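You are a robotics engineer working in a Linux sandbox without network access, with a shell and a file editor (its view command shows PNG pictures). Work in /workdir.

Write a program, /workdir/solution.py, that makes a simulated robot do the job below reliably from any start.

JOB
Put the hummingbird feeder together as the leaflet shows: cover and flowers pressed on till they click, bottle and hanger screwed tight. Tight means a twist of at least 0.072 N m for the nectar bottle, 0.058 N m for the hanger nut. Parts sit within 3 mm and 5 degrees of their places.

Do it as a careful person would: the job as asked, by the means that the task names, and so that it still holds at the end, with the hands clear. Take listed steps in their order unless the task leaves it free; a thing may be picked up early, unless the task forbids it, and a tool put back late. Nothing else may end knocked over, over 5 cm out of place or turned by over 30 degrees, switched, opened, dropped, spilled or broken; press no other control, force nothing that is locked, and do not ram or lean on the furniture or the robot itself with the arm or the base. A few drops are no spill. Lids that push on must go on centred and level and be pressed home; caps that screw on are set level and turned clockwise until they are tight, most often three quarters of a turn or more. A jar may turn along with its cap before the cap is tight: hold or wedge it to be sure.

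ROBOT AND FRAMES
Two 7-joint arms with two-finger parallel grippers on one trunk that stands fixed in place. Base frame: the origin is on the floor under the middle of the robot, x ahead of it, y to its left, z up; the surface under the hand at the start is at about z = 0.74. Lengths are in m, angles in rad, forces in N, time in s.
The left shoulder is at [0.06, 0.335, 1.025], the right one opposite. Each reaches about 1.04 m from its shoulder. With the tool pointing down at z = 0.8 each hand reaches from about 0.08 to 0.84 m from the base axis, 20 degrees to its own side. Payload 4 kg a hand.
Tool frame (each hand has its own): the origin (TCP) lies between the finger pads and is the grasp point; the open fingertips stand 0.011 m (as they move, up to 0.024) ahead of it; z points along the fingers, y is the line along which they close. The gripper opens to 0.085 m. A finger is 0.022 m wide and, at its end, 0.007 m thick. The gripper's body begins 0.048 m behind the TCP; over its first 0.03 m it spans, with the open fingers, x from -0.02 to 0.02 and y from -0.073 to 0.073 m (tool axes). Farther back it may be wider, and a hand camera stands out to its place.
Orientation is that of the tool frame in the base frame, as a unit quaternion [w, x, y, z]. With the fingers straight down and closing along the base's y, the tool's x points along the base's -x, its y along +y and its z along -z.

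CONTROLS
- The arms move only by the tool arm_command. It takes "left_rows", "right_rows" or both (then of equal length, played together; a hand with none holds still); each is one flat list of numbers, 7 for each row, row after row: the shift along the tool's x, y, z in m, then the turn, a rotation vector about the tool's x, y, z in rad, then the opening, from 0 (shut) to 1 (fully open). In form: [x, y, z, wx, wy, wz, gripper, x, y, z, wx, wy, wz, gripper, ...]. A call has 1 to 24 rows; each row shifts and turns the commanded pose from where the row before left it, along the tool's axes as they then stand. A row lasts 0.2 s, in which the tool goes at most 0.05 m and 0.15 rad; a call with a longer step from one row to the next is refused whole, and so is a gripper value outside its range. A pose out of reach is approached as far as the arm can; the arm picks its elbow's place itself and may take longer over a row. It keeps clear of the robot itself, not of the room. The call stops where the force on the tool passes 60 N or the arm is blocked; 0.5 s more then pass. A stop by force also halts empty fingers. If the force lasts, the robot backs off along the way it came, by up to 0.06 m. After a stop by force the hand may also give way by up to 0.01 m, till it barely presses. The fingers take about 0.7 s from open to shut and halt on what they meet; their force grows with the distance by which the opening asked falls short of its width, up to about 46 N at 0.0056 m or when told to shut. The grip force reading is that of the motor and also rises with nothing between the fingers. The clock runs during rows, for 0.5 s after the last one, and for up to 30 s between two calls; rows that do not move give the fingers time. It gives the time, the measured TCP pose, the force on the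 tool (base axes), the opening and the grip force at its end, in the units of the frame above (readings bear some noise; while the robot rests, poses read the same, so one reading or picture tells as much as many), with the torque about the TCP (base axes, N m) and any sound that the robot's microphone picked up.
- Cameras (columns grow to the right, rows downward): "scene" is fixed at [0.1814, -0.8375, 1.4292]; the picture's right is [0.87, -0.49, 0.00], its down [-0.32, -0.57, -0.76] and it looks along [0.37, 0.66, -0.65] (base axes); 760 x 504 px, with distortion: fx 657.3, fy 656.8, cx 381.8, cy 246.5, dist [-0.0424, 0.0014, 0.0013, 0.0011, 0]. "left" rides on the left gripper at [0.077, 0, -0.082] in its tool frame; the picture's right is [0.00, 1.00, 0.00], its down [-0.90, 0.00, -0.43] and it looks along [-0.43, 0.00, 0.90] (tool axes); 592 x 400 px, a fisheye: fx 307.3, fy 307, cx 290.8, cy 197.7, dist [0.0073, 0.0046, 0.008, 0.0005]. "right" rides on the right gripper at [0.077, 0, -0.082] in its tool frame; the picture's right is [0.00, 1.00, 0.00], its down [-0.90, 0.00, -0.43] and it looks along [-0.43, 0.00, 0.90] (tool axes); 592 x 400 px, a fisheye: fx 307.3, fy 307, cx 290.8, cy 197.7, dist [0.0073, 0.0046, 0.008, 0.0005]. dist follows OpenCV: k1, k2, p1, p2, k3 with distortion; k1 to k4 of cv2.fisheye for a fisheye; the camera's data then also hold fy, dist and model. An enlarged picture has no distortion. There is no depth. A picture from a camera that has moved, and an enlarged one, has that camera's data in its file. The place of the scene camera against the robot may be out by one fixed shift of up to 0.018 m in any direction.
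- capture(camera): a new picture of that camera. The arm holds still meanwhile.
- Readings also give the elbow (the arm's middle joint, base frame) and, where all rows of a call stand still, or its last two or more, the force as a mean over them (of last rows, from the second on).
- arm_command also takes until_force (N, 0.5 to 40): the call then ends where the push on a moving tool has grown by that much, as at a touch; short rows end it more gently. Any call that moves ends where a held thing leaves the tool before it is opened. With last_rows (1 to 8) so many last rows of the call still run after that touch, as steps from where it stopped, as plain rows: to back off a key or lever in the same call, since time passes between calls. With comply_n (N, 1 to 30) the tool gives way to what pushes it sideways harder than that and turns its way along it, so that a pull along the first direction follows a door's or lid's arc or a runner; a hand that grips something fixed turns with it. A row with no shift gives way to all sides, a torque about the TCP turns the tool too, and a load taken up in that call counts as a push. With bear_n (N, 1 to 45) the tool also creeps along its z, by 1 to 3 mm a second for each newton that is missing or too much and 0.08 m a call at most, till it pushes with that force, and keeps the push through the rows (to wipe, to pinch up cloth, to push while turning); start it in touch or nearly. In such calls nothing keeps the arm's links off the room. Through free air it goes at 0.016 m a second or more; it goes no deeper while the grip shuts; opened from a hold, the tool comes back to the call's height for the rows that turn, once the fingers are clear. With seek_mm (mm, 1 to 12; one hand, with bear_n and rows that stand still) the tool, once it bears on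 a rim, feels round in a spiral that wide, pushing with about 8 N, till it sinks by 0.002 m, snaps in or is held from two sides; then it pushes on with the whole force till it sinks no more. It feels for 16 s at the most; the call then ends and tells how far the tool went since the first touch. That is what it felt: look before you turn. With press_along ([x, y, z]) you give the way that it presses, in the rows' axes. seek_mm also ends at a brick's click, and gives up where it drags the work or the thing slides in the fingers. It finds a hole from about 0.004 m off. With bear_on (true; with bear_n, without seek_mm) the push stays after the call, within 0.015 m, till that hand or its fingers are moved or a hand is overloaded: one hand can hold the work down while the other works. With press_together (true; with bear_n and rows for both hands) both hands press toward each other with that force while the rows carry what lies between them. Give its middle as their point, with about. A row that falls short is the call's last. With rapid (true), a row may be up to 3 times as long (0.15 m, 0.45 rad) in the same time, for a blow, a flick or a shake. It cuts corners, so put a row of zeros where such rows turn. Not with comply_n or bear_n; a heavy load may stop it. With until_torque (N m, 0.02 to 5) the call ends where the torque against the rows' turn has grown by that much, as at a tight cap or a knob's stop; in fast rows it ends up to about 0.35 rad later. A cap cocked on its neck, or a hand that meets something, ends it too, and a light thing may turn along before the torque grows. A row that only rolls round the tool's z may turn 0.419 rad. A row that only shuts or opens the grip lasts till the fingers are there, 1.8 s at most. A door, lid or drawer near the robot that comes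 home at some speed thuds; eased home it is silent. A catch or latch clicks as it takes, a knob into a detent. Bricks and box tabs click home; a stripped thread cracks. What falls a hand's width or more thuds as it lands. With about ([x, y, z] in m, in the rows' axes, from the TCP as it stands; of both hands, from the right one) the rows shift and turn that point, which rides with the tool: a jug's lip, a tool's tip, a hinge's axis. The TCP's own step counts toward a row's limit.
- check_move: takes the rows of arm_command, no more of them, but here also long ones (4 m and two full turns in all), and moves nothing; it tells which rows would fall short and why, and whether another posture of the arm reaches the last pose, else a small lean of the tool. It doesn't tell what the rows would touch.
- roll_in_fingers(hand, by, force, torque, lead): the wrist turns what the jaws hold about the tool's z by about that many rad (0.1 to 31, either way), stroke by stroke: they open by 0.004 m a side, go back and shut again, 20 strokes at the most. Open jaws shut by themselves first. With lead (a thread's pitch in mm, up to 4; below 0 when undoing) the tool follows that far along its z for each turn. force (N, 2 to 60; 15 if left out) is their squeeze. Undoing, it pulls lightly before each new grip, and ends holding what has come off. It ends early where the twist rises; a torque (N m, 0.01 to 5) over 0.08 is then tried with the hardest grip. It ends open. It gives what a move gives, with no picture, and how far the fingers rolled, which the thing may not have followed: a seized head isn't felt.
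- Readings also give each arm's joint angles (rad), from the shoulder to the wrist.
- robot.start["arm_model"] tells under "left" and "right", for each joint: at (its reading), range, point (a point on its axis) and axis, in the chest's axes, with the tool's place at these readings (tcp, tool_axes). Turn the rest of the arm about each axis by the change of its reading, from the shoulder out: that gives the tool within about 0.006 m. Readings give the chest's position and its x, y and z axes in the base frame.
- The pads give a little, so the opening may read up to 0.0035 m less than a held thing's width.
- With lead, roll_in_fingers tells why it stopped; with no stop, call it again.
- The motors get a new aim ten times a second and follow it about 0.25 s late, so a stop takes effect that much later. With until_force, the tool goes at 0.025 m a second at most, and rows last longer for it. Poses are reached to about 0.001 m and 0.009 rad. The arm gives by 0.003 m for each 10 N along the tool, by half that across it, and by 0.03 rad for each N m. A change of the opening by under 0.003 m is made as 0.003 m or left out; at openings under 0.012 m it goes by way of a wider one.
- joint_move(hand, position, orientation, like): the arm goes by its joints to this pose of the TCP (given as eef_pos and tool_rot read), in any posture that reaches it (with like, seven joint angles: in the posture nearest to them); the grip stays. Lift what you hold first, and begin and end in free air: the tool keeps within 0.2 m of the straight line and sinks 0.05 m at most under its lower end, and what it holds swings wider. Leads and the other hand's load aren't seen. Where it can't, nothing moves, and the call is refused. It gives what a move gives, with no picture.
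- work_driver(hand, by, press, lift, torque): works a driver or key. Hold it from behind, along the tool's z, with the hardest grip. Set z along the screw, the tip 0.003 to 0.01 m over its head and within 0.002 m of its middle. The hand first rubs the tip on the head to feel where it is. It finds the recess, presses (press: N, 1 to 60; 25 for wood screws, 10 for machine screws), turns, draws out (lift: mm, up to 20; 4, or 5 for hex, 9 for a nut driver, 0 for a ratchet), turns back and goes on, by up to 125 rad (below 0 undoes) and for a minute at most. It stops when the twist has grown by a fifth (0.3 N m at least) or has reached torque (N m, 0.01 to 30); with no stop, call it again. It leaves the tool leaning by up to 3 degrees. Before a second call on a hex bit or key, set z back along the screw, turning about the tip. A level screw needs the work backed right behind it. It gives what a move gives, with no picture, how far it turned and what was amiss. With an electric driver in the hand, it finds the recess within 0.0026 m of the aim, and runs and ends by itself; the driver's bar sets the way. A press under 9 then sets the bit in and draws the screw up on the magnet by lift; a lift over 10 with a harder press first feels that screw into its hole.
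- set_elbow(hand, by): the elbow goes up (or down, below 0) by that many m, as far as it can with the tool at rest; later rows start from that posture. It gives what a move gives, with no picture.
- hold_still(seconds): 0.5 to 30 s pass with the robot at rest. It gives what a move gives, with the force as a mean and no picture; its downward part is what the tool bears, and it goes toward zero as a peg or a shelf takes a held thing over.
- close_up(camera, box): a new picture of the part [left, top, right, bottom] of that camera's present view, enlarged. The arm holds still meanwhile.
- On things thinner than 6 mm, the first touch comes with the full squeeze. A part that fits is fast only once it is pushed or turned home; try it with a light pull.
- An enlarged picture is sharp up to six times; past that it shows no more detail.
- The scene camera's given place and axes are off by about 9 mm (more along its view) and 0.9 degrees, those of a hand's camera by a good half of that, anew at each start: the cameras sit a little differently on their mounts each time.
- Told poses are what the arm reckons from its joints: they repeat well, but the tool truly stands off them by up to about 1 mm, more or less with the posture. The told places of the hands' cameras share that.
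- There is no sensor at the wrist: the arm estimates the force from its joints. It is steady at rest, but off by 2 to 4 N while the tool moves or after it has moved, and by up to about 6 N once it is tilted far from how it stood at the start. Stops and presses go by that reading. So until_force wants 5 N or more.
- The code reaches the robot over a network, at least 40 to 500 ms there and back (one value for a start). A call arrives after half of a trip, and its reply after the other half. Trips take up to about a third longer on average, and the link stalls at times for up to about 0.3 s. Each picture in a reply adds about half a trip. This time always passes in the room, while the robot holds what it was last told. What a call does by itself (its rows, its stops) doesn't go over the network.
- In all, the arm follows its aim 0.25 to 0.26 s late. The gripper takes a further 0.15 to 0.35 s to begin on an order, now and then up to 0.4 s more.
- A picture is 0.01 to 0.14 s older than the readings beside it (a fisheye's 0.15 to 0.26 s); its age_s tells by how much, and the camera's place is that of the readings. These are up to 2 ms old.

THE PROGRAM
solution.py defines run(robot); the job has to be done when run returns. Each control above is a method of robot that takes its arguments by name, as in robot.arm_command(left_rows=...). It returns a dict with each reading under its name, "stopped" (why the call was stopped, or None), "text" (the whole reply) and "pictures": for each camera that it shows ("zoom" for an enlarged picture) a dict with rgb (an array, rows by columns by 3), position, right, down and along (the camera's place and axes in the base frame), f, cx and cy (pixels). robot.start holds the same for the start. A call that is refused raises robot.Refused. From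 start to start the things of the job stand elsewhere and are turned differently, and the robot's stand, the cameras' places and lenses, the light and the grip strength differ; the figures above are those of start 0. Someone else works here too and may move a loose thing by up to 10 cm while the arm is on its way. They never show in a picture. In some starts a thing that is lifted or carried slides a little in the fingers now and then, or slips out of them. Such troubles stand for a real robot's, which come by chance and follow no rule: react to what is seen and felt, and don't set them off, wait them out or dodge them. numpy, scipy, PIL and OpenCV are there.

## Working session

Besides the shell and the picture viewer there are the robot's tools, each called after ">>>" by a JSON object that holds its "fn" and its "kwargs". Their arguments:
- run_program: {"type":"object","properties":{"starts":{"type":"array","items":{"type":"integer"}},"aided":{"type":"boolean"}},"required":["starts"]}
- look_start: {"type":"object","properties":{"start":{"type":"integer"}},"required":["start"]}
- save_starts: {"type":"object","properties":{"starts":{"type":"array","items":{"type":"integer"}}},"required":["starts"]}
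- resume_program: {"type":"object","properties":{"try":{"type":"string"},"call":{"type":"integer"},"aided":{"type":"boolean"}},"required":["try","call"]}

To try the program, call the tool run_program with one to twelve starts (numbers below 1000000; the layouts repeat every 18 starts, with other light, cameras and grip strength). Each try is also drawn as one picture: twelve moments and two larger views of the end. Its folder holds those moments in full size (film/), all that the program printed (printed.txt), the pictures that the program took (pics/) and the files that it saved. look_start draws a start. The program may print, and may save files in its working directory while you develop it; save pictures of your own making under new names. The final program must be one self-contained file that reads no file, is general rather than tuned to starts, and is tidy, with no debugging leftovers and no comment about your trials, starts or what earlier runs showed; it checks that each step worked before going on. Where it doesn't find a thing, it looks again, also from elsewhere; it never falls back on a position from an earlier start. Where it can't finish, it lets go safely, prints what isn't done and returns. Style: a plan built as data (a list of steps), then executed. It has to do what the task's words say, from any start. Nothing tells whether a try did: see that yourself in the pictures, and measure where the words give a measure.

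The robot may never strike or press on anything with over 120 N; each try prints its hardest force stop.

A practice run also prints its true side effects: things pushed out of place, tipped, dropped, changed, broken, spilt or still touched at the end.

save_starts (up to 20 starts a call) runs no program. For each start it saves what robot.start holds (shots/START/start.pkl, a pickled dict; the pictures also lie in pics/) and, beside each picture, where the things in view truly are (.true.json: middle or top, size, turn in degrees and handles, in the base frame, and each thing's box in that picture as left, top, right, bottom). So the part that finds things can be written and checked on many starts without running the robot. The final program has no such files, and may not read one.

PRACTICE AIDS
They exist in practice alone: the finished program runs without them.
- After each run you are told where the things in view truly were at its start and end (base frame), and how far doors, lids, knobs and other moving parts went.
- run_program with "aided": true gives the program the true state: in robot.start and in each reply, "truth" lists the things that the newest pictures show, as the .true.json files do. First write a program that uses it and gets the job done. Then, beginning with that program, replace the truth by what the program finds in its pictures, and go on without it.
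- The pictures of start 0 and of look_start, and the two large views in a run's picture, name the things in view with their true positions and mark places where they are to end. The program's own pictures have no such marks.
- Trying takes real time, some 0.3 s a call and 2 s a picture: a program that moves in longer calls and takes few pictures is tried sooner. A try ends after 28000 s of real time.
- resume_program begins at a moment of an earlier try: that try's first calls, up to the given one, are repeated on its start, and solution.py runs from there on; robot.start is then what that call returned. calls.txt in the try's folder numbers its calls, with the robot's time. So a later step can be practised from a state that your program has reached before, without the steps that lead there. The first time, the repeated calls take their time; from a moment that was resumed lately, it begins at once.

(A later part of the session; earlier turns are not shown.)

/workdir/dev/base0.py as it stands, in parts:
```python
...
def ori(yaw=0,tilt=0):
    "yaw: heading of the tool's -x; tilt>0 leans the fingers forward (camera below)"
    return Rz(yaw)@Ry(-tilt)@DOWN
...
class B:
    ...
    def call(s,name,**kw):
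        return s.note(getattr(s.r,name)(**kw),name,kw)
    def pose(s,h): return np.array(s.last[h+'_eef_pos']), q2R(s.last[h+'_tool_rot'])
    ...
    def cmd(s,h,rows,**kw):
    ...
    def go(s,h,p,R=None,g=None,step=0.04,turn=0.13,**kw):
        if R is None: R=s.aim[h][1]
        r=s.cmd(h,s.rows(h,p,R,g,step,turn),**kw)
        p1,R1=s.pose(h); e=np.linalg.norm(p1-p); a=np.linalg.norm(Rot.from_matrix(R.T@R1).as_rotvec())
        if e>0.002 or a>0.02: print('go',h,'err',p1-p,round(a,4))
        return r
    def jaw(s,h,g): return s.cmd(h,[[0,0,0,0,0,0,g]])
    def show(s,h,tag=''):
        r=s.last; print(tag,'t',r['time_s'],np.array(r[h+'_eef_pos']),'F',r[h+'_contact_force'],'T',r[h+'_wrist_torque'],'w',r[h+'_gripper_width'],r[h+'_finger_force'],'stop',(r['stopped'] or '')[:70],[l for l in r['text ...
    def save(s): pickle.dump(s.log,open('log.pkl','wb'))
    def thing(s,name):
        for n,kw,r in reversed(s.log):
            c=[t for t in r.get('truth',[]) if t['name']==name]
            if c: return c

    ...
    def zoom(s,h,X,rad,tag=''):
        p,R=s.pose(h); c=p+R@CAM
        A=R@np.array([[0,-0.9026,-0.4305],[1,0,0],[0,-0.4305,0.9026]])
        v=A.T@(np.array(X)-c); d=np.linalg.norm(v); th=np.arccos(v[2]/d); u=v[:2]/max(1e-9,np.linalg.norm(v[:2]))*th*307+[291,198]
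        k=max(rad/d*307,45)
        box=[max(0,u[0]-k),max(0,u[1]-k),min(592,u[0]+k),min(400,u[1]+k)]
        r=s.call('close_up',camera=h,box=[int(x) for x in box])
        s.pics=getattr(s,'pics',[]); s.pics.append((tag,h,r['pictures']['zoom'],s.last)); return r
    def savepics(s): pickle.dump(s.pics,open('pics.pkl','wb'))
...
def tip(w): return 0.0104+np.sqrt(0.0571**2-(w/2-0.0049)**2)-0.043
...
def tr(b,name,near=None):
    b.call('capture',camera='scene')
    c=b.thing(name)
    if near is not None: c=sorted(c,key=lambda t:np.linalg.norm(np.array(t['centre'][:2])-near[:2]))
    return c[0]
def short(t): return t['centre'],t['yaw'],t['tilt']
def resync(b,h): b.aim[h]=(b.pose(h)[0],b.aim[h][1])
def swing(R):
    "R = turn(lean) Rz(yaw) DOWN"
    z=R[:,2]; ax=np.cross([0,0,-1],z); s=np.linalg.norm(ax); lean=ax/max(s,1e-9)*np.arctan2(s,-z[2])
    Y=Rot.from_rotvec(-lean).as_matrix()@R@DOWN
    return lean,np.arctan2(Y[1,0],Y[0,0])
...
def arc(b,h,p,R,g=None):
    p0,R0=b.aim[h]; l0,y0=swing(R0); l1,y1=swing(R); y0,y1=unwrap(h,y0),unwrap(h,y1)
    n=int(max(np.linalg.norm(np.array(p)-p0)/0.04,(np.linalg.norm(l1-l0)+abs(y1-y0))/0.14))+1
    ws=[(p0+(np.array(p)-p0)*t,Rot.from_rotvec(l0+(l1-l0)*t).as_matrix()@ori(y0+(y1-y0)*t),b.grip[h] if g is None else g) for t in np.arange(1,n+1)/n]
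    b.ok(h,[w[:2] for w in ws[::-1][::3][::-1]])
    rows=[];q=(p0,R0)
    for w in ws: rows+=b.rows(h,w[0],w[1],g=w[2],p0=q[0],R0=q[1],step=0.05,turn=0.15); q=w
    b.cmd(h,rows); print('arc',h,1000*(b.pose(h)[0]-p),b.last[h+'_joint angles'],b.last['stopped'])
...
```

>>> {"fn": "resume_program", "kwargs": {"try": "007_start0", "call": 170, "aided": true}}

```text
start 0: the program ran to its end; ended at 277 s after 44 calls; force stops 0; side effects: hum bottle is still touched; picture: runs/011_start0/film.png
truly, at the start (base frame, m): feeder basin middle [0.565, -0.093, 0.754], turned 106.0 degrees; perch ring middle [0.592, 0.154, 0.747], turned -82.0 degrees; bottle seal middle [0.348, 0.043, 0.744], turned 19.0 degrees; rain guard middle [0.555, -0.487, 0.757], turned 106.0 degrees; ant moat middle [0.36, 0.14, 0.75], turned -116.0 degrees; basin cover middle [0.59, -0.272, 0.756], turned -98.0 degrees; feeder flower middle [0.421, -0.021, 0.751], turned -92.0 degrees; feeder flower middle [0.332, -0.085, 0.751], turned -121.0 degrees; feeder flower middle [0.335, -0.404, 0.751], turned -162.0 degrees; feeder flower middle [0.443, -0.129, 0.751], turned 30.0 degrees; feeder flower middle [0.373, -0.132, 0.751], turned 9.0 degrees; feeder flower middle [0.45, -0.075, 0.751], turned -143.0 degrees; nectar bottle middle [0.389, 0.348, 0.769], turned 166.0 degrees; hanger nut middle [0.513, 0.368, 0.748], turned -44.0 degrees; flower holder middle [0.435, -0.295, 0.749], turned -90.0 degrees; leaflet middle [0.81, -0.142, 0.873], turned -88.0 degrees
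truly, at the end (base frame, m): feeder basin middle [0.566, -0.088, 0.754], turned 107.0 degrees; perch ring middle [0.566, -0.088, 0.753], turned -81.0 degrees; bottle seal middle [0.567, -0.087, 0.776], turned 15.0 degrees; rain guard middle [0.555, -0.487, 0.757], turned 106.0 degrees; ant moat middle [0.36, 0.14, 0.75], turned -116.0 degrees; basin cover middle [0.566, -0.088, 0.777], turned -98.0 degrees; feeder flower middle [0.56, -0.132, 0.772], turned -91.0 degrees; feeder flower middle [0.602, -0.115, 0.774], turned -119.0 degrees; feeder flower middle [0.608, -0.071, 0.772], turned -160.0 degrees; feeder flower middle [0.572, -0.043, 0.774], turned 31.0 degrees; feeder flower middle [0.53, -0.06, 0.774], turned 9.0 degrees; feeder flower middle [0.524, -0.104, 0.774], turned -143.0 degrees; nectar bottle middle [0.566, -0.088, 0.869], turned 24.0 degrees; hanger nut middle [0.513, 0.368, 0.748], turned -44.0 degrees; leaflet middle [0.81, -0.142, 0.873], turned -88.0 degrees; flower holder middle [0.435, -0.295, 0.749], turned -90.0 degrees
-0.014, 0.744], 16.0, 0)
seal grip t 223.2 [ 0.4434 -0.0136  0.7637] F [-0.1, -1.8, 2.3] T [0.09, 0.0, 0.08] w 0.0296 2.5 stop  []
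([0.445, -0.013, 0.823], 15.0, 0)
touch t 227.8 [ 0.566  -0.0886  0.8169] F [-0.2, 2.4, 4.1] T [-0.44, 0.15, 0.04] w 0.0296 2.0 stop  []
[ 0.      0.6    -0.6683] ([0.567, -0.088, 0.796], 15.0, 0)
 t 229.2 [ 0.5656 -0.0875  0.8146] F [0.0, 0.1, 1.6] T [-0.06, 0.02, -0.01] w 0.0464 0.4 stop  []
([0.567, -0.088, 0.776], 14.0, 0)
arc right [-0.4 -0.6 -0.1] [-0.899, 0.452, -1.422, 1.676, 0.456, 1.41, 2.557] None
arc left [-0.1321  0.7041  0.7   ] [-0.058, 0.286, 0.028, 2.204, -0.014, 0.651, 0.339] None
arc left [-0.4  0.5 -0.8] [-1.103, 2.094, -1.244, 2.393, -0.248, -0.244, 2.419] None
bottle ([0.42, 0.08, 0.901], 114.0, 1)
arc right [-0.1    -1.5     0.5431] [0.4, 0.792, -1.082, 1.052, 0.675, 1.632, 2.262] None
bottle ([0.42, 0.08, 0.901], 114.0, 1) [0.4198 0.0799 0.9573]
arc left [0.1 0.3 1.5] [-0.782, 0.316, -0.908, 1.951, 0.295, 1.012, 1.834] None
arc right [-0.4    -0.2     0.6431] [-0.038, 0.942, -1.194, 1.154, 0.848, 1.541, 3.033] None
bottle ([0.566, -0.088, 0.906], 140.0, 0) [ 0.5656 -0.0892  0.9612]
go right err [ 0.0001 -0.0006  0.0154] 0.009
touch t 269.6 [ 0.5661 -0.0896  0.926 ] F [1.2, -0.7, 0.4] T [-0.07, -0.04, 0.02] w 0.0248 45.6 stop stopped in row 12 (right hand): the force on the tool changed by as mu []
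[ 0.1    -0.6    -4.5569] ([0.566, -0.088, 0.87], 140.0, 0)
calls 38
turn t 272.9 [ 0.5661 -0.0881  0.9254] F [0.5, 1.0, 7.1] T [-0.06, 0.04, 0.1] w 0.0248 45.9 stop  []
([0.566, -0.088, 0.869], 83.0, 0) ([0.566, -0.088, 0.777], -98.0, 0) ([0.566, -0.088, 0.754], 107.0, 0) ([0.567, -0.087, 0.776], 15.0, 0)
turn t 275.7 [ 0.5666 -0.0874  0.9247] F [2.1, 3.1, 6.1] T [-0.42, 0.01, -0.03] w 0.0248 45.9 stop  []
([0.566, -0.088, 0.869], 26.0, 0) ([0.566, -0.088, 0.777], -98.0, 0) ([0.566, -0.088, 0.754], 107.0, 0) ([0.567, -0.087, 0.776], 15.0, 0)
turn t 276.9 [ 0.5666 -0.0873  0.9247] F [0.1, 1.0, -1.3] T [0.01, -0.08, -0.02] w 0.0248 45.8 stop stopped in row 2 (right hand): the torque grew by the amount asked; th []
([0.566, -0.088, 0.869], 24.0, 0) ([0.566, -0.088, 0.777], -98.0, 0) ([0.566, -0.088, 0.754], 107.0, 0) ([0.567, -0.087, 0.776], 15.0, 0)
stopped in row 2 (right hand): the torque grew by the amount asked; the commanded pose is now the measured one
calls 44
[{'name': 'nectar bottle', 'centre': [0.566, -0.088, 0.869], 'size': [0.058, 0.058, 0.164], 'yaw': 24.0, 'tilt': 0, 'foot_top_z': [0.787, 0.951]}]
```

```bash
cd /workdir; tail -8 runs/011_start0/calls.txt; cat dev/base0.py > solution.py; cat >> solution.py <<'E'
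def run(robot):
    b=B(robot); D=np.radians; G=lambda w:w/0.085
    b.grip={'left':1,'right':0}; h='right'
    def st(): print('   ',short(tr(b,'nectar bottle')),short(b.thing('basin cover')[0])[1],short(b.thing('feeder basin')[0]),short(b.thing('bottle seal')[0]), round(np.degrees(swing(b.pose(h)[1])[1]),1))
    for k in range(12):
        r=b.call('roll_in_fingers',hand=h,by=1.5,force=30,torque=0.1,lead=3.3); b.show(h,'roll'); st()
        print(r['text'][:600] if k==0 else '')
    b.save()
E
```

```text
207 269.6 s arm_command
208 269.7 s capture
209 272.9 s arm_command
210 273.0 s capture
211 275.7 s arm_command
212 275.9 s capture
213 276.9 s arm_command
214 277.1 s capture
```

>>> {"fn": "resume_program", "kwargs": {"try": "011_start0", "call": 214, "aided": true}}

```text
start 0: the program ran to its end; ended at 465 s after 24 calls; force stops 0; side effects: none; picture: runs/012_start0/film.png
truly, at the start (base frame, m): feeder basin middle [0.565, -0.093, 0.754], turned 106.0 degrees; perch ring middle [0.592, 0.154, 0.747], turned -82.0 degrees; bottle seal middle [0.348, 0.043, 0.744], turned 19.0 degrees; rain guard middle [0.555, -0.487, 0.757], turned 106.0 degrees; ant moat middle [0.36, 0.14, 0.75], turned -116.0 degrees; basin cover middle [0.59, -0.272, 0.756], turned -98.0 degrees; feeder flower middle [0.421, -0.021, 0.751], turned -92.0 degrees; feeder flower middle [0.332, -0.085, 0.751], turned -121.0 degrees; feeder flower middle [0.335, -0.404, 0.751], turned -162.0 degrees; feeder flower middle [0.443, -0.129, 0.751], turned 30.0 degrees; feeder flower middle [0.373, -0.132, 0.751], turned 9.0 degrees; feeder flower middle [0.45, -0.075, 0.751], turned -143.0 degrees; nectar bottle middle [0.389, 0.348, 0.769], turned 166.0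 degrees; hanger nut middle [0.513, 0.368, 0.748], turned -44.0 degrees; flower holder middle [0.435, -0.295, 0.749], turned -90.0 degrees; leaflet middle [0.81, -0.142, 0.873], turned -88.0 degrees
truly, at the end (base frame, m): feeder basin middle [0.562, -0.088, 0.754], turned 44.0 degrees; perch ring middle [0.562, -0.088, 0.753], turned -137.0 degrees; bottle seal middle [0.563, -0.088, 0.776], turned -48.0 degrees; rain guard middle [0.555, -0.487, 0.757], turned 106.0 degrees; ant moat middle [0.36, 0.14, 0.75], turned -116.0 degrees; basin cover middle [0.562, -0.088, 0.777], turned -161.0 degrees; feeder flower middle [0.52, -0.102, 0.772], turned -154.0 degrees; feeder flower middle [0.554, -0.132, 0.774], turned 179.0 degrees; feeder flower middle [0.596, -0.117, 0.772], turned 137.0 degrees; feeder flower middle [0.605, -0.073, 0.774], turned -31.0 degrees; feeder flower middle [0.571, -0.044, 0.774], turned -53.0 degrees; feeder flower middle [0.528, -0.058, 0.774], turned 155.0 degrees; nectar bottle middle [0.562, -0.088, 0.862], turned 74.0 degrees; hanger nut middle [0.513, 0.368, 0.748], turned -44.0 degrees; leaflet middle [0.81, -0.142, 0.873], turned -88.0 degrees; flower holder middle [0.435, -0.295, 0.749], turned -90.0 degrees
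stop  ['fingers rolled: 1.501', 'strokes: 2']
    ([0.565, -0.087, 0.866], 126.0, 0) -101.0 ([0.565, -0.087, 0.754], 104.0, 0) ([0.566, -0.087, 0.776], 12.0, 0) 35.6

roll t 322.5 [ 0.5659 -0.0889  0.9217] F [0.8, 1.0, 0.6] T [-0.1, 0.14, -0.06] w 0.0372 0.1 stop  ['fingers rolled: 1.501', 'strokes: 2']
    ([0.565, -0.087, 0.865], 40.0, 0) -105.0 ([0.565, -0.087, 0.754], 100.0, 0) ([0.566, -0.086, 0.776], 8.0, 0) 69.5

roll t 337.0 [ 0.5661 -0.0881  0.9209] F [0.9, 1.6, 0.1] T [-0.25, 0.05, -0.09] w 0.0364 0.1 stop  ['fingers rolled: 1.501', 'strokes: 2']
    ([0.565, -0.087, 0.864], -45.0, 0) -107.0 ([0.565, -0.087, 0.754], 97.0, 0) ([0.565, -0.087, 0.776], 6.0, 0) 43.8

roll t 351.6 [ 0.5662 -0.0884  0.9206] F [0.8, -0.2, -1.2] T [0.16, 0.03, -0.02] w 0.0372 0.1 stop  ['fingers rolled: 1.501', 'strokes: 2']
    ([0.565, -0.087, 0.863], -131.0, 0) -111.0 ([0.565, -0.087, 0.754], 94.0, 0) ([0.566, -0.087, 0.776], 2.0, 0) 18.1

roll t 374.4 [ 0.5669 -0.0882  0.92  ] F [0.2, 0.0, -0.3] T [-0.07, 0.0, 0.01] w 0.036 0.0 stop  ['fingers rolled: 1.501', 'strokes: 2']
    ([0.565, -0.087, 0.862], 143.0, 0) -111.0 ([0.565, -0.087, 0.754], 94.0, 0) ([0.566, -0.087, 0.776], 2.0, 0) 51.8

roll t 389.3 [ 0.5671 -0.0878  0.9199] F [0.0, 1.2, -0.3] T [-0.26, -0.22, 0.06] w 0.0372 0.0 stop  ['fingers rolled: 1.501', 'strokes: 2']
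    ([0.565, -0.087, 0.862], 57.0, 0) -178.0 ([0.565, -0.087, 0.754], 26.0, 0) ([0.566, -0.087, 0.776], -65.0, 0) 26.1

roll t 411.2 [ 0.567  -0.0879  0.9179] F [0.9, 1.4, 0.5] T [-0.03, 0.14, -0.03] w 0.0364 0.1 stop  ['fingers rolled: 1.501', 'strokes: 2']
    ([0.565, -0.088, 0.862], -29.0, 0) 95.0 ([0.565, -0.088, 0.754], -60.0, 0) ([0.564, -0.088, 0.776], -152.0, 0) 60.1

roll t 426.2 [ 0.5662 -0.0888  0.9176] F [1.7, 2.2, -1.2] T [-0.2, 0.19, 0.05] w 0.0376 0.1 stop  ['fingers rolled: 1.501', 'strokes: 2']
    ([0.565, -0.088, 0.862], -115.0, 0) 10.0 ([0.565, -0.088, 0.754], -146.0, 0) ([0.564, -0.088, 0.776], 122.0, 0) 34.0

roll t 449.8 [ 0.5646 -0.0883  0.9185] F [0.0, 2.3, -3.6] T [-0.22, -0.06, 0.02] w 0.0376 0.1 stop  ['fingers rolled: 1.501', 'strokes: 2']
    ([0.562, -0.089, 0.862], 160.0, 0) -76.0 ([0.562, -0.089, 0.754], 129.0, 0) ([0.563, -0.088, 0.776], 37.0, 0) 68.4

roll t 465.2 [ 0.5644 -0.0882  0.9176] F [-0.5, 2.0, -1.2] T [-0.31, -0.16, -0.03] w 0.0372 0.0 stop  ['fingers rolled: 1.501', 'strokes: 2']
    ([0.562, -0.088, 0.862], 74.0, 0) -161.0 ([0.562, -0.088, 0.754], 44.0, 0) ([0.563, -0.088, 0.776], -48.0, 0) 42.6
```

```bash
cd /workdir; tail -26 runs/012_start0/calls.txt | tr '\n' ';'; cat runs/012_start0/printed.txt | head -30; cat dev/base0.py > solution.py; cat >> solution.py <<'E'
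def run(robot):
    b=B(robot); D=np.radians; G=lambda w:w/0.085
    b.grip={'left':1,'right':G(0.036)}; h='right'
    def st():
        x=tr(b,'nectar bottle'); c=b.thing('basin cover')[0]
        print('    rel',(x['yaw']-c['yaw'])%360,x['centre'],c['yaw'],b.thing('feeder basin')[0]['yaw'], round(np.degrees(swing(b.pose(h)[1])[1]),1))
    def tq(tag):
        r=b.last; print(tag,r[h+'_eef_pos'][2],r[h+'_contact_force'],r[h+'_wrist_torque'],(r['stopped'] or '')[:60],[l for l in r['text'].split('\n') if 'heard' in l or 'mean' in l])
    st()
    for i in range(3): b.call('hold_still',seconds=2); tq('still')
    b.jaw(h,0)
    for N in (3,6,10,15,25,35):
        b.cmd(h,[[0,0,0,0,0,0,0]]*4,bear_n=N); tq(f'bear {N}')
        for i in range(2):
            b.cmd(h,[[0,0,0,0,0,0.06,0]]*5+[[0,0,0,0,0,0,0]]*4,bear_n=N,bear_on=True); tq(f'  turn {N}'); 
        b.call('hold_still',seconds=2); tq('  still');st()
    b.save()
E
```

```text
213 276.9 s arm_command;214 277.1 s capture;215 284.3 s roll_in_fingers;216 284.5 s capture;217 292.4 s roll_in_fingers;218 292.5 s capture;219 300.4 s roll_in_fingers;220 300.5 s capture;221 322.5 s roll_in_fingers;222 322.6 s capture;223 337.0 s roll_in_fingers;224 337.2 s capture;225 351.6 s roll_in_fingers;226 351.8 s capture;227 374.4 s roll_in_fingers;228 374.5 s capture;229 389.3 s roll_in_fingers;230 389.5 s capture;231 411.2 s roll_in_fingers;232 411.3 s capture;233 426.2 s roll_in_fingers;234 426.3 s capture;235 449.8 s roll_in_fingers;236 450.0 s capture;237 465.2 s roll_in_fingers;238 465.4 s capture;roll t 284.3 [ 0.5667 -0.0882  0.9238] F [0.2, 1.9, -1.7] T [-0.54, 0.11, 0.06] w 0.0376 0.1 stop  ['fingers rolled: 1.501', 'strokes: 2']
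    ([0.565, -0.088, 0.868], -62.0, 0) -99.0 ([0.565, -0.088, 0.754], 106.0, 0) ([0.565, -0.088, 0.776], 14.0, 0) -152.5
time_s: 284.3
left_eef_pos: [0.4, 0.3501, 0.9512]
left_tool_rot: [0.001, -0.501, 0.866, 0.001]
left_contact_force: [1.3, -1.6, -0.2]
left_mean force: [1.28, -1.41, -0.42]
left_wrist_torque: [0.16, 0.17, 0.0]
left_gripper_width: 0.0852
left_finger_force: 0.0
left_joint angles: [-0.782, 0.316, -0.908, 1.953, 0.295, 1.012, 1.833]
left_elbow: [0.1438, 0.4241, 1.4261]
right_eef_pos: [0.5667, -0.0882, 0.9238]
right_tool_rot: [0.0, 0.971, 0.238, 0.004]
right_contact_force: [0.2, 1.9, -1.7]
right_mean force: [0.36, 2.03, -1.43]
right_wrist_torque: [-0.54, 0.11, 0.06]
right_gripper_width: 0.0376
right_
roll t 292.4 [ 0.5668 -0.0883  0.9233] F [0.5, 0.8, -0.9] T [-0.12, 0.07, -0.07] w 0.0376 0.1 stop  ['fingers rolled: 1.501', 'strokes: 2']
    ([0.565, -0.087, 0.867], -148.0, 0) -99.0 ([0.565, -0.087, 0.754], 105.0, 0) ([0.565, -0.086, 0.776], 14.0, 0) 121.6

roll t 300.4 [ 0.5658 -0.0887  0.9222] F [1.8, 1.9, -1.6] T [-0.27, 0.28, -0.01] w 0.0376 0.0 stop  ['fingers rolled: 1.501', 'strokes: 2']
    ([0.565, -0.087, 0.866], 126.0, 0) -101.0 ([0.565, -0.087, 0.754], 104.0, 0) ([0.566, -0.087, 0.776], 12.0, 0) 35.6

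roll t 322.5 [ 0.5659 -0.0889  0.9217] F [0.8, 1.0, 0.6] T [-0.1, 0.14, -0.06] w 0.0372 0.1 stop  ['fingers rolled: 1.501', 'strokes: 2']
    ([0.565, -0.087, 0.865], 40.0, 0) -105.0 ([0.565, -0.087, 0.754], 100.0, 0) ([0.566, -0.086, 0.776], 8.0, 0) 69.5

roll t 337.0 [ 0.5661 -0.0881  0.9209] F [0.9, 1.6, 0.1] T [-0.25, 0.05, -0.09] w 0.0364 0.1 stop  ['fingers rolled: 1.501', 'strokes: 2']
    ([0.565, -0.087, 0.864], -45.0, 0) -107.0 ([0.565, -0.087, 0.754], 97.0, 0) ([0.565, -0.087, 0.776], 6.0, 0) 43.8
```

>>> {"fn": "resume_program", "kwargs": {"try": "012_start0", "call": 230, "aided": true}}

```text
start 0: the program ran to its end; ended at 438 s after 35 calls; force stops 0; side effects: hum bottle is still touched; picture: runs/013_start0/film.png
truly, at the start (base frame, m): feeder basin middle [0.565, -0.093, 0.754], turned 106.0 degrees; perch ring middle [0.592, 0.154, 0.747], turned -82.0 degrees; bottle seal middle [0.348, 0.043, 0.744], turned 19.0 degrees; rain guard middle [0.555, -0.487, 0.757], turned 106.0 degrees; ant moat middle [0.36, 0.14, 0.75], turned -116.0 degrees; basin cover middle [0.59, -0.272, 0.756], turned -98.0 degrees; feeder flower middle [0.421, -0.021, 0.751], turned -92.0 degrees; feeder flower middle [0.332, -0.085, 0.751], turned -121.0 degrees; feeder flower middle [0.335, -0.404, 0.751], turned -162.0 degrees; feeder flower middle [0.443, -0.129, 0.751], turned 30.0 degrees; feeder flower middle [0.373, -0.132, 0.751], turned 9.0 degrees; feeder flower middle [0.45, -0.075, 0.751], turned -143.0 degrees; nectar bottle middle [0.389, 0.348, 0.769], turned 166.0 degrees; hanger nut middle [0.513, 0.368, 0.748], turned -44.0 degrees; flower holder middle [0.435, -0.295, 0.749], turned -90.0 degrees; leaflet middle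 [0.81, -0.142, 0.873], turned -88.0 degrees
truly, at the end (base frame, m): feeder basin middle [0.561, -0.092, 0.754], turned -16.0 degrees; perch ring middle [0.561, -0.093, 0.753], turned 158.0 degrees; bottle seal middle [0.561, -0.093, 0.776], turned -108.0 degrees; rain guard middle [0.555, -0.487, 0.757], turned 106.0 degrees; ant moat middle [0.36, 0.14, 0.75], turned -116.0 degrees; basin cover middle [0.561, -0.092, 0.777], turned 140.0 degrees; feeder flower middle [0.527, -0.063, 0.772], turned 146.0 degrees; feeder flower middle [0.519, -0.107, 0.774], turned 119.0 degrees; feeder flower middle [0.553, -0.136, 0.772], turned 77.0 degrees; feeder flower middle [0.595, -0.121, 0.774], turned -92.0 degrees; feeder flower middle [0.604, -0.077, 0.774], turned -113.0 degrees; feeder flower middle [0.569, -0.048, 0.774], turned 95.0 degrees; nectar bottle middle [0.561, -0.092, 0.862], turned 14.0 degrees; hanger nut middle [0.513, 0.368, 0.748], turned -44.0 degrees; leaflet middle [0.81, -0.142, 0.873], turned -88.0 degrees; flower holder middle [0.435, -0.295, 0.749], turned -90.0 degrees
e: [0.58, -0.35, 0.26]', 'right_mean force: [0.85, 2.11, 2.54]']
  turn 3 0.9197 [0.1, -0.4, 3.2] [-0.09, 0.05, 0.16]  ['left_mean force: [-0.38, -0.61, -0.27]', 'right_mean force: [0.34, 0.29, 2.4]']
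  still 0.9197 [0.2, 0.6, 2.6] [0.07, 0.15, 0.07]  ['left_mean force: [-0.4, -0.47, -0.31]', 'right_mean force: [0.25, 0.7, 2.89]']
    rel 235.0 [0.565, -0.087, 0.862] 148.0 -7.0 -8.1
bear 6 0.9197 [-0.4, 0.9, 5.9] [-0.02, 0.17, 0.06]  ['left_mean force: [-0.4, -0.46, -0.33]', 'right_mean force: [-0.3, 0.82, 5.39]']
  turn 6 0.9197 [0.6, -0.1, 2.8] [-0.27, 0.2, 0.08]  []
  turn 6 0.9199 [-0.3, 2.8, 4.6] [-0.22, 0.01, 0.09]  []
  still 0.9199 [-0.6, 2.0, 5.9] [-0.25, 0.06, 0.11]  ['left_mean force: [-0.54, -0.44, 0.42]', 'right_mean force: [-0.63, 2.14, 5.8]']
    rel 234.0 [0.564, -0.088, 0.862] 141.0 -15.0 -16.1
bear 10 0.9199 [0.8, 3.9, 10.6] [-0.3, 0.09, 0.1]  ['left_mean force: [-0.52, -0.46, 0.45]', 'right_mean force: [0.76, 3.73, 9.23]']
  turn 10 0.9199 [1.9, 5.4, 11.2] [-0.42, 0.17, 0.05]  []
  turn 10 0.9197 [2.8, 4.7, 10.7] [-0.13, 0.26, 0.13]  []
  still 0.9197 [2.5, 4.2, 10.8] [-0.1, 0.23, 0.14]  ['left_mean force: [-0.51, -0.46, 0.45]', 'right_mean force: [2.69, 4.29, 10.92]']
    rel 235.0 [0.563, -0.09, 0.862] 140.0 -15.0 -16.4
bear 15 0.9197 [3.0, 4.2, 15.7] [-0.09, 0.32, 0.11]  ['left_mean force: [-0.52, -0.43, 0.45]', 'right_mean force: [2.99, 4.4, 14.16]']
  turn 15 0.9199 [3.7, 4.0, 14.9] [-0.35, 0.2, 0.12]  []
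  turn 15 0.9198 [3.0, 5.0, 14.2] [-0.28, 0.1, 0.04]  []
  still 0.9197 [2.7, 4.6, 14.3] [-0.28, 0.09, 0.03]  ['left_mean force: [-0.54, -0.42, 0.43]', 'right_mean force: [2.71, 4.58, 14.41]']
    rel 234.0 [0.561, -0.092, 0.862] 140.0 -16.0 -17.0
bear 25 0.9197 [0.1, 4.3, 24.3] [-0.32, 0.2, 0.21]  ['left_mean force: [-0.52, -0.43, 0.42]', 'right_mean force: [0.31, 4.43, 22.62]']
  turn 25 0.9197 [2.0, 3.9, 24.3] [-0.34, 0.22, 0.19]  []
  turn 25 0.9197 [2.0, 4.2, 24.5] [-0.33, 0.21, 0.18]  []
  still 0.9197 [1.7, 4.0, 24.3] [-0.29, 0.14, 0.13]  ['left_mean force: [-0.53, -0.43, 0.43]', 'right_mean force: [1.9, 4.14, 24.54]']
    rel 234.0 [0.561, -0.092, 0.862] 140.0 -16.0 -17.2
bear 35 0.9197 [1.8, 4.0, 24.6] [-0.3, 0.13, 0.13]  []
  turn 35 0.9197 [1.6, 4.0, 24.5] [-0.31, 0.17, 0.12]  []
  turn 35 0.9197 [1.6, 4.0, 24.4] [-0.31, 0.16, 0.1]  []
  still 0.9197 [1.6, 3.9, 24.8] [-0.3, 0.15, 0.11]  ['left_mean force: [-0.53, -0.4, 0.45]', 'right_mean force: [1.56, 3.97, 24.5]']
    rel 234.0 [0.561, -0.092, 0.862] 140.0 -16.0 -17.4
```

```bash
cd /workdir; head -14 runs/013_start0/printed.txt | cut -c1-150; python3 - <<'E'
import pickle
L=pickle.load(open('runs/013_start0/log.pkl','rb'))
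for i,(n,kw,r) in enumerate(L):
    if 'time_s' in r: print(i,n,kw.get('bear_n'),r['time_s'],r['right_joint angles'],r['right_wrist_torque'],r['stopped'],[l for l in r['text'].split('\n') if not l.startswith(('left_','right_','time_s','chest'))])
E
```

```text
    rel 235.0 [0.565, -0.087, 0.862] -178.0 26.0 26.1
still 0.9197 [-0.1, 1.0, -0.3] [-0.22, -0.24, 0.05]  ['left_mean force: [0.6, -0.45, 0.22]', 'right_mean force: [-0.11, 1.05, -0.43]']
still 0.9197 [-0.2, 1.1, -0.3] [-0.24, -0.25, 0.07]  ['left_mean force: [0.58, -0.43, 0.22]', 'right_mean force: [-0.12, 1.05, -0.37]']
still 0.9197 [-0.3, 1.1, -0.4] [-0.23, -0.26, 0.06]  ['left_mean force: [0.56, -0.41, 0.24]', 'right_mean force: [-0.16, 1.04, -0.37]']
bear 3 0.9197 [-1.1, 0.8, 4.0] [-0.34, -0.16, 0.1]  ['left_mean force: [0.59, -0.4, 0.23]', 'right_mean force: [-0.95, 0.88, 3.2]']
  turn 3 0.9197 [0.5, 2.0, 2.5] [-0.25, 0.25, 0.03]  ['left_mean force: [0.58, -0.35, 0.26]', 'right_mean force: [0.85, 2.11, 2.54]']
  turn 3 0.9197 [0.1, -0.4, 3.2] [-0.09, 0.05, 0.16]  ['left_mean force: [-0.38, -0.61, -0.27]', 'right_mean force: [0.34, 0.29, 2.4]']
  still 0.9197 [0.2, 0.6, 2.6] [0.07, 0.15, 0.07]  ['left_mean force: [-0.4, -0.47, -0.31]', 'right_mean force: [0.25, 0.7, 2.89]']
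    rel 235.0 [0.565, -0.087, 0.862] 148.0 -7.0 -8.1
bear 6 0.9197 [-0.4, 0.9, 5.9] [-0.02, 0.17, 0.06]  ['left_mean force: [-0.4, -0.46, -0.33]', 'right_mean force: [-0.3, 0.82, 5.39]']
  turn 6 0.9197 [0.6, -0.1, 2.8] [-0.27, 0.2, 0.08]  []
  turn 6 0.9199 [-0.3, 2.8, 4.6] [-0.22, 0.01, 0.09]  []
  still 0.9199 [-0.6, 2.0, 5.9] [-0.25, 0.06, 0.11]  ['left_mean force: [-0.54, -0.44, 0.42]', 'right_mean force: [-0.63, 2.14, 5.8]']
    rel 234.0 [0.564, -0.088, 0.862] 141.0 -15.0 -16.1
0 start None 389.5 [0.757, 0.747, 0.602, 1.269, -0.41, 1.251, -2.838] [-0.23, -0.23, 0.06] None ['taken']
2 hold_still None 392.4 [0.757, 0.747, 0.602, 1.269, -0.41, 1.251, -2.838] [-0.22, -0.24, 0.05] None []
3 hold_still None 395.0 [0.757, 0.747, 0.602, 1.269, -0.41, 1.251, -2.838] [-0.24, -0.25, 0.07] None []
4 hold_still None 397.7 [0.757, 0.747, 0.602, 1.269, -0.41, 1.251, -2.838] [-0.23, -0.26, 0.06] None []
5 arm_command None 399.1 [0.757, 0.747, 0.602, 1.269, -0.41, 1.251, -2.838] [-0.31, -0.26, 0.11] None ["right joints allow a turn about the tool's z of: [0.524, -6.283]"]
6 arm_command 3 400.5 [0.757, 0.747, 0.602, 1.267, -0.41, 1.251, -2.838] [-0.34, -0.16, 0.1] None ["right joints allow a turn about the tool's z of: [0.524, -6.283]"]
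7 arm_command 3 403.0 [0.808, 0.768, 0.712, 1.276, -0.489, 1.269, -3.079] [-0.25, 0.25, 0.03] None ["right joints allow a turn about the tool's z of: [0.175, -6.283]"]
8 arm_command 3 405.4 [1.019, 1.018, 1.367, 1.286, -0.981, 1.55, -3.081] [-0.09, 0.05, 0.16] None ["right joints allow a turn about the tool's z of: [0.0, -6.283]"]
9 hold_still None 408.1 [1.028, 1.056, 1.435, 1.286, -1.037, 1.595, -3.056] [0.07, 0.15, 0.07] None []
11 arm_command 6 409.8 [1.028, 1.054, 1.435, 1.286, -1.035, 1.595, -3.056] [-0.02, 0.17, 0.06] None ["right joints allow a turn about the tool's z of: [0.0, -6.283]"]
12 arm_command 6 411.0 [1.026, 1.272, 1.806, 1.29, -1.333, 1.869, -3.077] [-0.27, 0.2, 0.08] None ['right hand out of reach, approached as far as the arm can: row 3 (row 3: joint 6, 7 at its end (1 is at the shoulder); short by 0.0 m and 0.052 rad)', "right joints allow a turn about the tool's z of: [0.0, -6.109]"]
13 arm_command 6 411.8 [0.988, 1.407, 2.033, 1.297, -1.525, 2.053, -3.063] [-0.22, 0.01, 0.09] None ['right hand out of reach, approached as far as the arm can: row 1 (row 1: joint 6, 7 at its end (1 is at the shoulder); short by 0.0 m and 0.052 rad)', "right joints allow a turn about the tool's z of: [0.0, -6.109]"]
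14 hold_still None 414.4 [0.988, 1.407, 2.033, 1.297, -1.525, 2.053, -3.063] [-0.25, 0.06, 0.11] None []
16 arm_command 10 416.1 [0.99, 1.407, 2.032, 1.299, -1.524, 2.051, -3.061] [-0.3, 0.09, 0.1] None ["right joints allow a turn about the tool's z of: [0.0, -6.109]"]
17 arm_command 10 416.9 [0.99, 1.407, 2.032, 1.302, -1.524, 2.049, -3.06] [-0.42, 0.17, 0.05] None ['right hand out of reach, approached as far as the arm can: row 1 (row 1: joint 6, 7 at its end (1 is at the shoulder); short by 0.0 m and 0.052 rad)', "right joints allow a turn about the tool's z of: [0.0, -6.109]"]
18 arm_command 10 417.8 [0.991, 1.407, 2.032, 1.306, -1.522, 2.049, -3.065] [-0.13, 0.26, 0.13] None ['right hand out of reach, approached as far as the arm can: row 1 (row 1: joint 6, 7 at its end (1 is at the shoulder); short by 0.0 m and 0.052 rad)', "right joints allow a turn about the tool's z of: [0.0, -6.109]"]
19 hold_still None 420.4 [0.991, 1.407, 2.033, 1.307, -1.522, 2.049, -3.063] [-0.1, 0.23, 0.14] None []
21 arm_command 15 422.1 [0.993, 1.407, 2.032, 1.311, -1.52, 2.047, -3.063] [-0.09, 0.32, 0.11] None ["right joints allow a turn about the tool's z of: [0.0, -6.109]"]
22 arm_command 15 422.9 [0.993, 1.407, 2.033, 1.314, -1.517, 2.047, -3.065] [-0.35, 0.2, 0.12] None ['right hand out of reach, approached as far as the arm can: row 1 (row 1: joint 6, 7 at its end (1 is at the shoulder); short by 0.0 m and 0.052 rad)', "right joints allow a turn about the tool's z of: [0.0, -6.109]"]
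23 arm_command 15 423.7 [0.995, 1.407, 2.033, 1.319, -1.515, 2.047, -3.061] [-0.28, 0.1, 0.04] None ['right hand out of reach, approached as far as the arm can: row 1 (row 1: joint 6, 7 at its end (1 is at the shoulder); short by 0.0 m and 0.052 rad)', "right joints allow a turn about the tool's z of: [0.0, -6.109]"]
24 hold_still None 426.4 [0.995, 1.407, 2.033, 1.319, -1.515, 2.047, -3.061] [-0.28, 0.09, 0.03] None []
26 arm_command 25 428.0 [0.993, 1.405, 2.028, 1.318, -1.513, 2.046, -3.063] [-0.32, 0.2, 0.21] None ["right joints allow a turn about the tool's z of: [0.0, -6.109]"]
27 arm_command 25 428.9 [0.995, 1.405, 2.03, 1.319, -1.513, 2.044, -3.063] [-0.34, 0.22, 0.19] None ['right hand out of reach, approached as far as the arm can: row 1 (row 1: joint 6, 7 at its end (1 is at the shoulder); short by 0.0 m and 0.052 rad)', "right joints allow a turn about the tool's z of: [0.0, -6.109]"]
28 arm_command 25 429.7 [0.99, 1.415, 2.049, 1.319, -1.531, 2.061, -3.063] [-0.33, 0.21, 0.18] None ['right hand out of reach, approached as far as the arm can: row 1 (row 1: joint 6, 7 at its end (1 is at the shoulder); short by 0.0 m and 0.052 rad)', "right joints allow a turn about the tool's z of: [0.0, -6.109]"]
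29 hold_still None 432.3 [0.991, 1.417, 2.051, 1.321, -1.531, 2.059, -3.065] [-0.29, 0.14, 0.13] None []
31 arm_command 35 433.4 [0.991, 1.417, 2.051, 1.323, -1.531, 2.059, -3.065] [-0.3, 0.13, 0.13] None ['right hand out of reach, approached as far as the arm can: row 1 (row 1: joint 6, 7 at its end (1 is at the shoulder); short by 0.0 m and 0.0 rad)', "right joints allow a turn about the tool's z of: [0.0, -6.109]"]
32 arm_command 35 434.3 [0.991, 1.417, 2.051, 1.323, -1.531, 2.059, -3.065] [-0.31, 0.17, 0.12] None ['right hand out of reach, approached as far as the arm can: row 1 (row 1: joint 6, 7 at its end (1 is at the shoulder); short by 0.0 m and 0.052 rad)', "right joints allow a turn about the tool's z of: [0.0, -6.109]"]
33 arm_command 35 435.1 [0.991, 1.417, 2.051, 1.323, -1.531, 2.059, -3.065] [-0.31, 0.16, 0.1] None ['right hand out of reach, approached as far as the arm can: row 1 (row 1: joint 6, 7 at its end (1 is at the shoulder); short by 0.0 m and 0.052 rad)', "right joints allow a turn about the tool's z of: [0.0, -6.109]"]
34 hold_still None 437.7 [0.991, 1.417, 2.051, 1.323, -1.531, 2.059, -3.065] [-0.3, 0.15, 0.11] None []
```

```bash
cd /workdir; cat dev/base0.py > solution.py; cat >> solution.py <<'E'
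def run(robot):
    b=B(robot); D=np.radians; G=lambda w:w/0.085
    b.grip={'left':1,'right':G(0.036)}; h='right'
    def st():
        x=tr(b,'nectar bottle'); c=b.thing('basin cover')[0]
        print('    rel',(x['yaw']-c['yaw'])%360,x['centre'],c['yaw'],b.thing('feeder basin')[0]['yaw'], round(np.degrees(swing(b.pose(h)[1])[1]),1), b.last['right_joint angles'][6])
    def tq(tag):
        r=b.last; print(tag,r[h+'_eef_pos'][2],r[h+'_contact_force'][2],r[h+'_wrist_torque'][2],(r['stopped'] or '')[:60],[l for l in r['text'].split('\n') if 'heard' in l or 'reach' in l])
    b.cmd(h,[[0,0,0,0,0,-0.35,G(0.036)]]*15); st()
    for i in range(6):
        b.cmd(h,[[0,0,0,0,0,0.06,G(0.036)]]*2+[[0,0,0,0,0,0,G(0.036)]]*1); tq('free')
    b.jaw(h,0); tq('shut')
    for N in (3,6,10,15,25,35):
        b.cmd(h,[[0,0,0,0,0,0,0]]*4,bear_n=N); tq(f'bear {N}')
        for i in range(3):
            b.cmd(h,[[0,0,0,0,0,0.06,0]]*3,bear_n=N); tq(f'  turn {N}'); 
        st()
    b.save()
E
```

```text
(no output)
```

>>> {"fn": "resume_program", "kwargs": {"try": "012_start0", "call": 230, "aided": true}}

```text
start 0: the program ran to its end; ended at 437 s after 39 calls; force stops 0; side effects: hum bottle is still touched; picture: runs/014_start0/film.png
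truly, at the start (base frame, m): feeder basin middle [0.565, -0.093, 0.754], turned 106.0 degrees; perch ring middle [0.592, 0.154, 0.747], turned -82.0 degrees; bottle seal middle [0.348, 0.043, 0.744], turned 19.0 degrees; rain guard middle [0.555, -0.487, 0.757], turned 106.0 degrees; ant moat middle [0.36, 0.14, 0.75], turned -116.0 degrees; basin cover middle [0.59, -0.272, 0.756], turned -98.0 degrees; feeder flower middle [0.421, -0.021, 0.751], turned -92.0 degrees; feeder flower middle [0.332, -0.085, 0.751], turned -121.0 degrees; feeder flower middle [0.335, -0.404, 0.751], turned -162.0 degrees; feeder flower middle [0.443, -0.129, 0.751], turned 30.0 degrees; feeder flower middle [0.373, -0.132, 0.751], turned 9.0 degrees; feeder flower middle [0.45, -0.075, 0.751], turned -143.0 degrees; nectar bottle middle [0.389, 0.348, 0.769], turned 166.0 degrees; hanger nut middle [0.513, 0.368, 0.748], turned -44.0 degrees; flower holder middle [0.435, -0.295, 0.749], turned -90.0 degrees; leaflet middle [0.81, -0.142, 0.873], turned -88.0 degrees
truly, at the end (base frame, m): feeder basin middle [0.572, -0.084, 0.754], turned -116.0 degrees; perch ring middle [0.57, -0.084, 0.753], turned 60.0 degrees; bottle seal middle [0.571, -0.084, 0.776], turned 143.0 degrees; rain guard middle [0.555, -0.487, 0.757], turned 106.0 degrees; ant moat middle [0.36, 0.14, 0.75], turned -116.0 degrees; basin cover middle [0.572, -0.084, 0.777], turned 31.0 degrees; feeder flower middle [0.61, -0.061, 0.772], turned 38.0 degrees; feeder flower middle [0.57, -0.039, 0.774], turned 10.0 degrees; feeder flower middle [0.532, -0.063, 0.772], turned -31.0 degrees; feeder flower middle [0.533, -0.108, 0.774], turned 160.0 degrees; feeder flower middle [0.573, -0.13, 0.774], turned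 138.0 degrees; feeder flower middle [0.611, -0.106, 0.774], turned -13.0 degrees; nectar bottle middle [0.572, -0.084, 0.862], turned -98.0 degrees; hanger nut middle [0.513, 0.368, 0.748], turned -44.0 degrees; leaflet middle [0.81, -0.142, 0.873], turned -88.0 degrees; flower holder middle [0.435, -0.295, 0.749], turned -90.0 degrees
    rel 235.0 [0.565, -0.087, 0.862] -178.0 26.0 -33.1 1.576
free 0.9187 -0.9 0.03  []
free 0.9197 -1.1 -0.03  []
free 0.9194 -1.9 -0.16  []
free 0.9192 -1.6 -0.13  []
free 0.9192 -2.0 -0.04  []
free 0.9191 -0.8 0.04  []
shut 0.9191 -1.0 0.04  []
bear 3 0.9191 3.9 0.07  []
  turn 3 0.9191 2.4 0.02  []
  turn 3 0.9192 1.8 0.07  []
  turn 3 0.9191 2.7 0.0  []
    rel 235.0 [0.566, -0.086, 0.862] 151.0 -4.0 -105.2 0.459
bear 6 0.9191 5.5 -0.02  []
  turn 6 0.9191 3.7 0.22  []
  turn 6 0.9192 8.3 0.16  []
  turn 6 0.9191 3.8 0.17  []
    rel 235.0 [0.567, -0.087, 0.862] 121.0 -34.0 -136.0 -0.007
bear 10 0.9191 10.1 0.13  []
  turn 10 0.919 9.5 0.32  []
  turn 10 0.919 10.0 0.28  []
  turn 10 0.919 8.8 0.15  []
    rel 234.0 [0.567, -0.086, 0.862] 91.0 -65.0 -166.7 -0.478
bear 15 0.919 14.8 0.12  []
  turn 15 0.9191 15.9 0.15  []
  turn 15 0.9191 13.8 0.18  []
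  turn 15 0.9192 14.0 0.43  []
    rel 234.0 [0.568, -0.086, 0.862] 61.0 -95.0 162.4 -0.946
bear 25 0.9192 24.6 0.36  []
  turn 25 0.9187 24.4 0.42  []
  turn 25 0.9182 24.3 0.41  []
  turn 25 0.9181 24.9 0.5  []
    rel 234.0 [0.57, -0.085, 0.862] 44.0 -109.0 131.7 -1.41
bear 35 0.9181 35.7 0.38  []
  turn 35 0.9178 32.6 0.36  []
  turn 35 0.9171 33.1 0.21  []
  turn 35 0.9165 34.8 0.37  []
    rel 231.0 [0.572, -0.084, 0.862] 31.0 -116.0 100.6 -1.873
```

```bash
cd /workdir; cat runs/014_start0/printed.txt
```

```text
    rel 235.0 [0.565, -0.087, 0.862] -178.0 26.0 -33.1 1.576
free 0.9187 -0.9 0.03  []
free 0.9197 -1.1 -0.03  []
free 0.9194 -1.9 -0.16  []
free 0.9192 -1.6 -0.13  []
free 0.9192 -2.0 -0.04  []
free 0.9191 -0.8 0.04  []
shut 0.9191 -1.0 0.04  []
bear 3 0.9191 3.9 0.07  []
  turn 3 0.9191 2.4 0.02  []
  turn 3 0.9192 1.8 0.07  []
  turn 3 0.9191 2.7 0.0  []
    rel 235.0 [0.566, -0.086, 0.862] 151.0 -4.0 -105.2 0.459
bear 6 0.9191 5.5 -0.02  []
  turn 6 0.9191 3.7 0.22  []
  turn 6 0.9192 8.3 0.16  []
  turn 6 0.9191 3.8 0.17  []
    rel 235.0 [0.567, -0.087, 0.862] 121.0 -34.0 -136.0 -0.007
bear 10 0.9191 10.1 0.13  []
  turn 10 0.919 9.5 0.32  []
  turn 10 0.919 10.0 0.28  []
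  turn 10 0.919 8.8 0.15  []
    rel 234.0 [0.567, -0.086, 0.862] 91.0 -65.0 -166.7 -0.478
bear 15 0.919 14.8 0.12  []
  turn 15 0.9191 15.9 0.15  []
  turn 15 0.9191 13.8 0.18  []
  turn 15 0.9192 14.0 0.43  []
    rel 234.0 [0.568, -0.086, 0.862] 61.0 -95.0 162.4 -0.946
bear 25 0.9192 24.6 0.36  []
  turn 25 0.9187 24.4 0.42  []
  turn 25 0.9182 24.3 0.41  []
  turn 25 0.9181 24.9 0.5  []
    rel 234.0 [0.57, -0.085, 0.862] 44.0 -109.0 131.7 -1.41
bear 35 0.9181 35.7 0.38  []
  turn 35 0.9178 32.6 0.36  []
  turn 35 0.9171 33.1 0.21  []
  turn 35 0.9165 34.8 0.37  []
    rel 231.0 [0.572, -0.084, 0.862] 31.0 -116.0 100.6 -1.873
```

```bash
cd /workdir; tail -3 runs/014_start0/calls.txt; cat dev/base0.py > solution.py; cat >> solution.py <<'E'
def run(robot):
    b=B(robot); D=np.radians; G=lambda w:w/0.085
    b.grip={'left':1,'right':0}; h='right'
    b.jaw(h,G(0.04)); b.go(h,b.pose(h)[0]+[0,0,0.11]); resync(b,h)
    b.cmd(h,[[0,0,0,0,0,-0.3,G(0.04)]]*6); print(b.last['right_joint angles'])
    for h,name,top,w,zt in (('right','rain guard',0.034,0.04,0.024),('left','ant moat',0.0196,0.06,0.006)):
        s=tr(b,name); print(s)
        R=ori(D(-45 if h=='right' else 30)); g=np.array([*s['centre'][:2],0.74+zt+tip(w-0.018)])
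        arc(b,h,[g[0],g[1],1.03],R,G(w)); b.go(h,g+[0,0,0.03]); b.go(h,g,step=0.01); b.jaw(h,0); b.show(h,'grip'); b.go(h,[g[0],g[1],1.03]); print(short(tr(b,name)))
        b.zoom(h,b.pose(h)[0]-[0,0,0.03],0.06,name)
        bt=tr(b,'nectar bottle'); print(bt)
        t=np.array([*bt['centre'][:2],bt['foot_top_z'][1]+g[2]-0.74])
        arc(b,h,t+[0,0,0.03],R); print(short(tr(b,name)),b.pose(h)[0])
        for off in (0.004,0.003,0.002,0.001,0):
            b.go(h,t+[0,off,0.005]); b.go(h,t+[0,off,-0.07],step=0.005,until_force=6); b.show(h,f'off {off}'); print(1000*(b.pose(h)[0]-t),short(tr(b,name)),short(b.thing('nectar bottle')[0]))
            if off: b.go(h,b.pose(h)[0]+[0,0,0.02])
        b.jaw(h,G(w)); b.go(h,b.pose(h)[0]+[0,0,0.08]); print(tr(b,name))
        b.zoom(h,[*t[:2],0.93],0.06,name)
        b.go(h,[0.45,0.3 if h=='left' else -0.3,1.03])
    print('calls',len(b.log)-1)
    print(tr(b,'hanger nut'))
    b.save(); b.savepics()
E
```

```text
267 435.1 s arm_command
268 436.3 s arm_command
269 436.4 s capture
```

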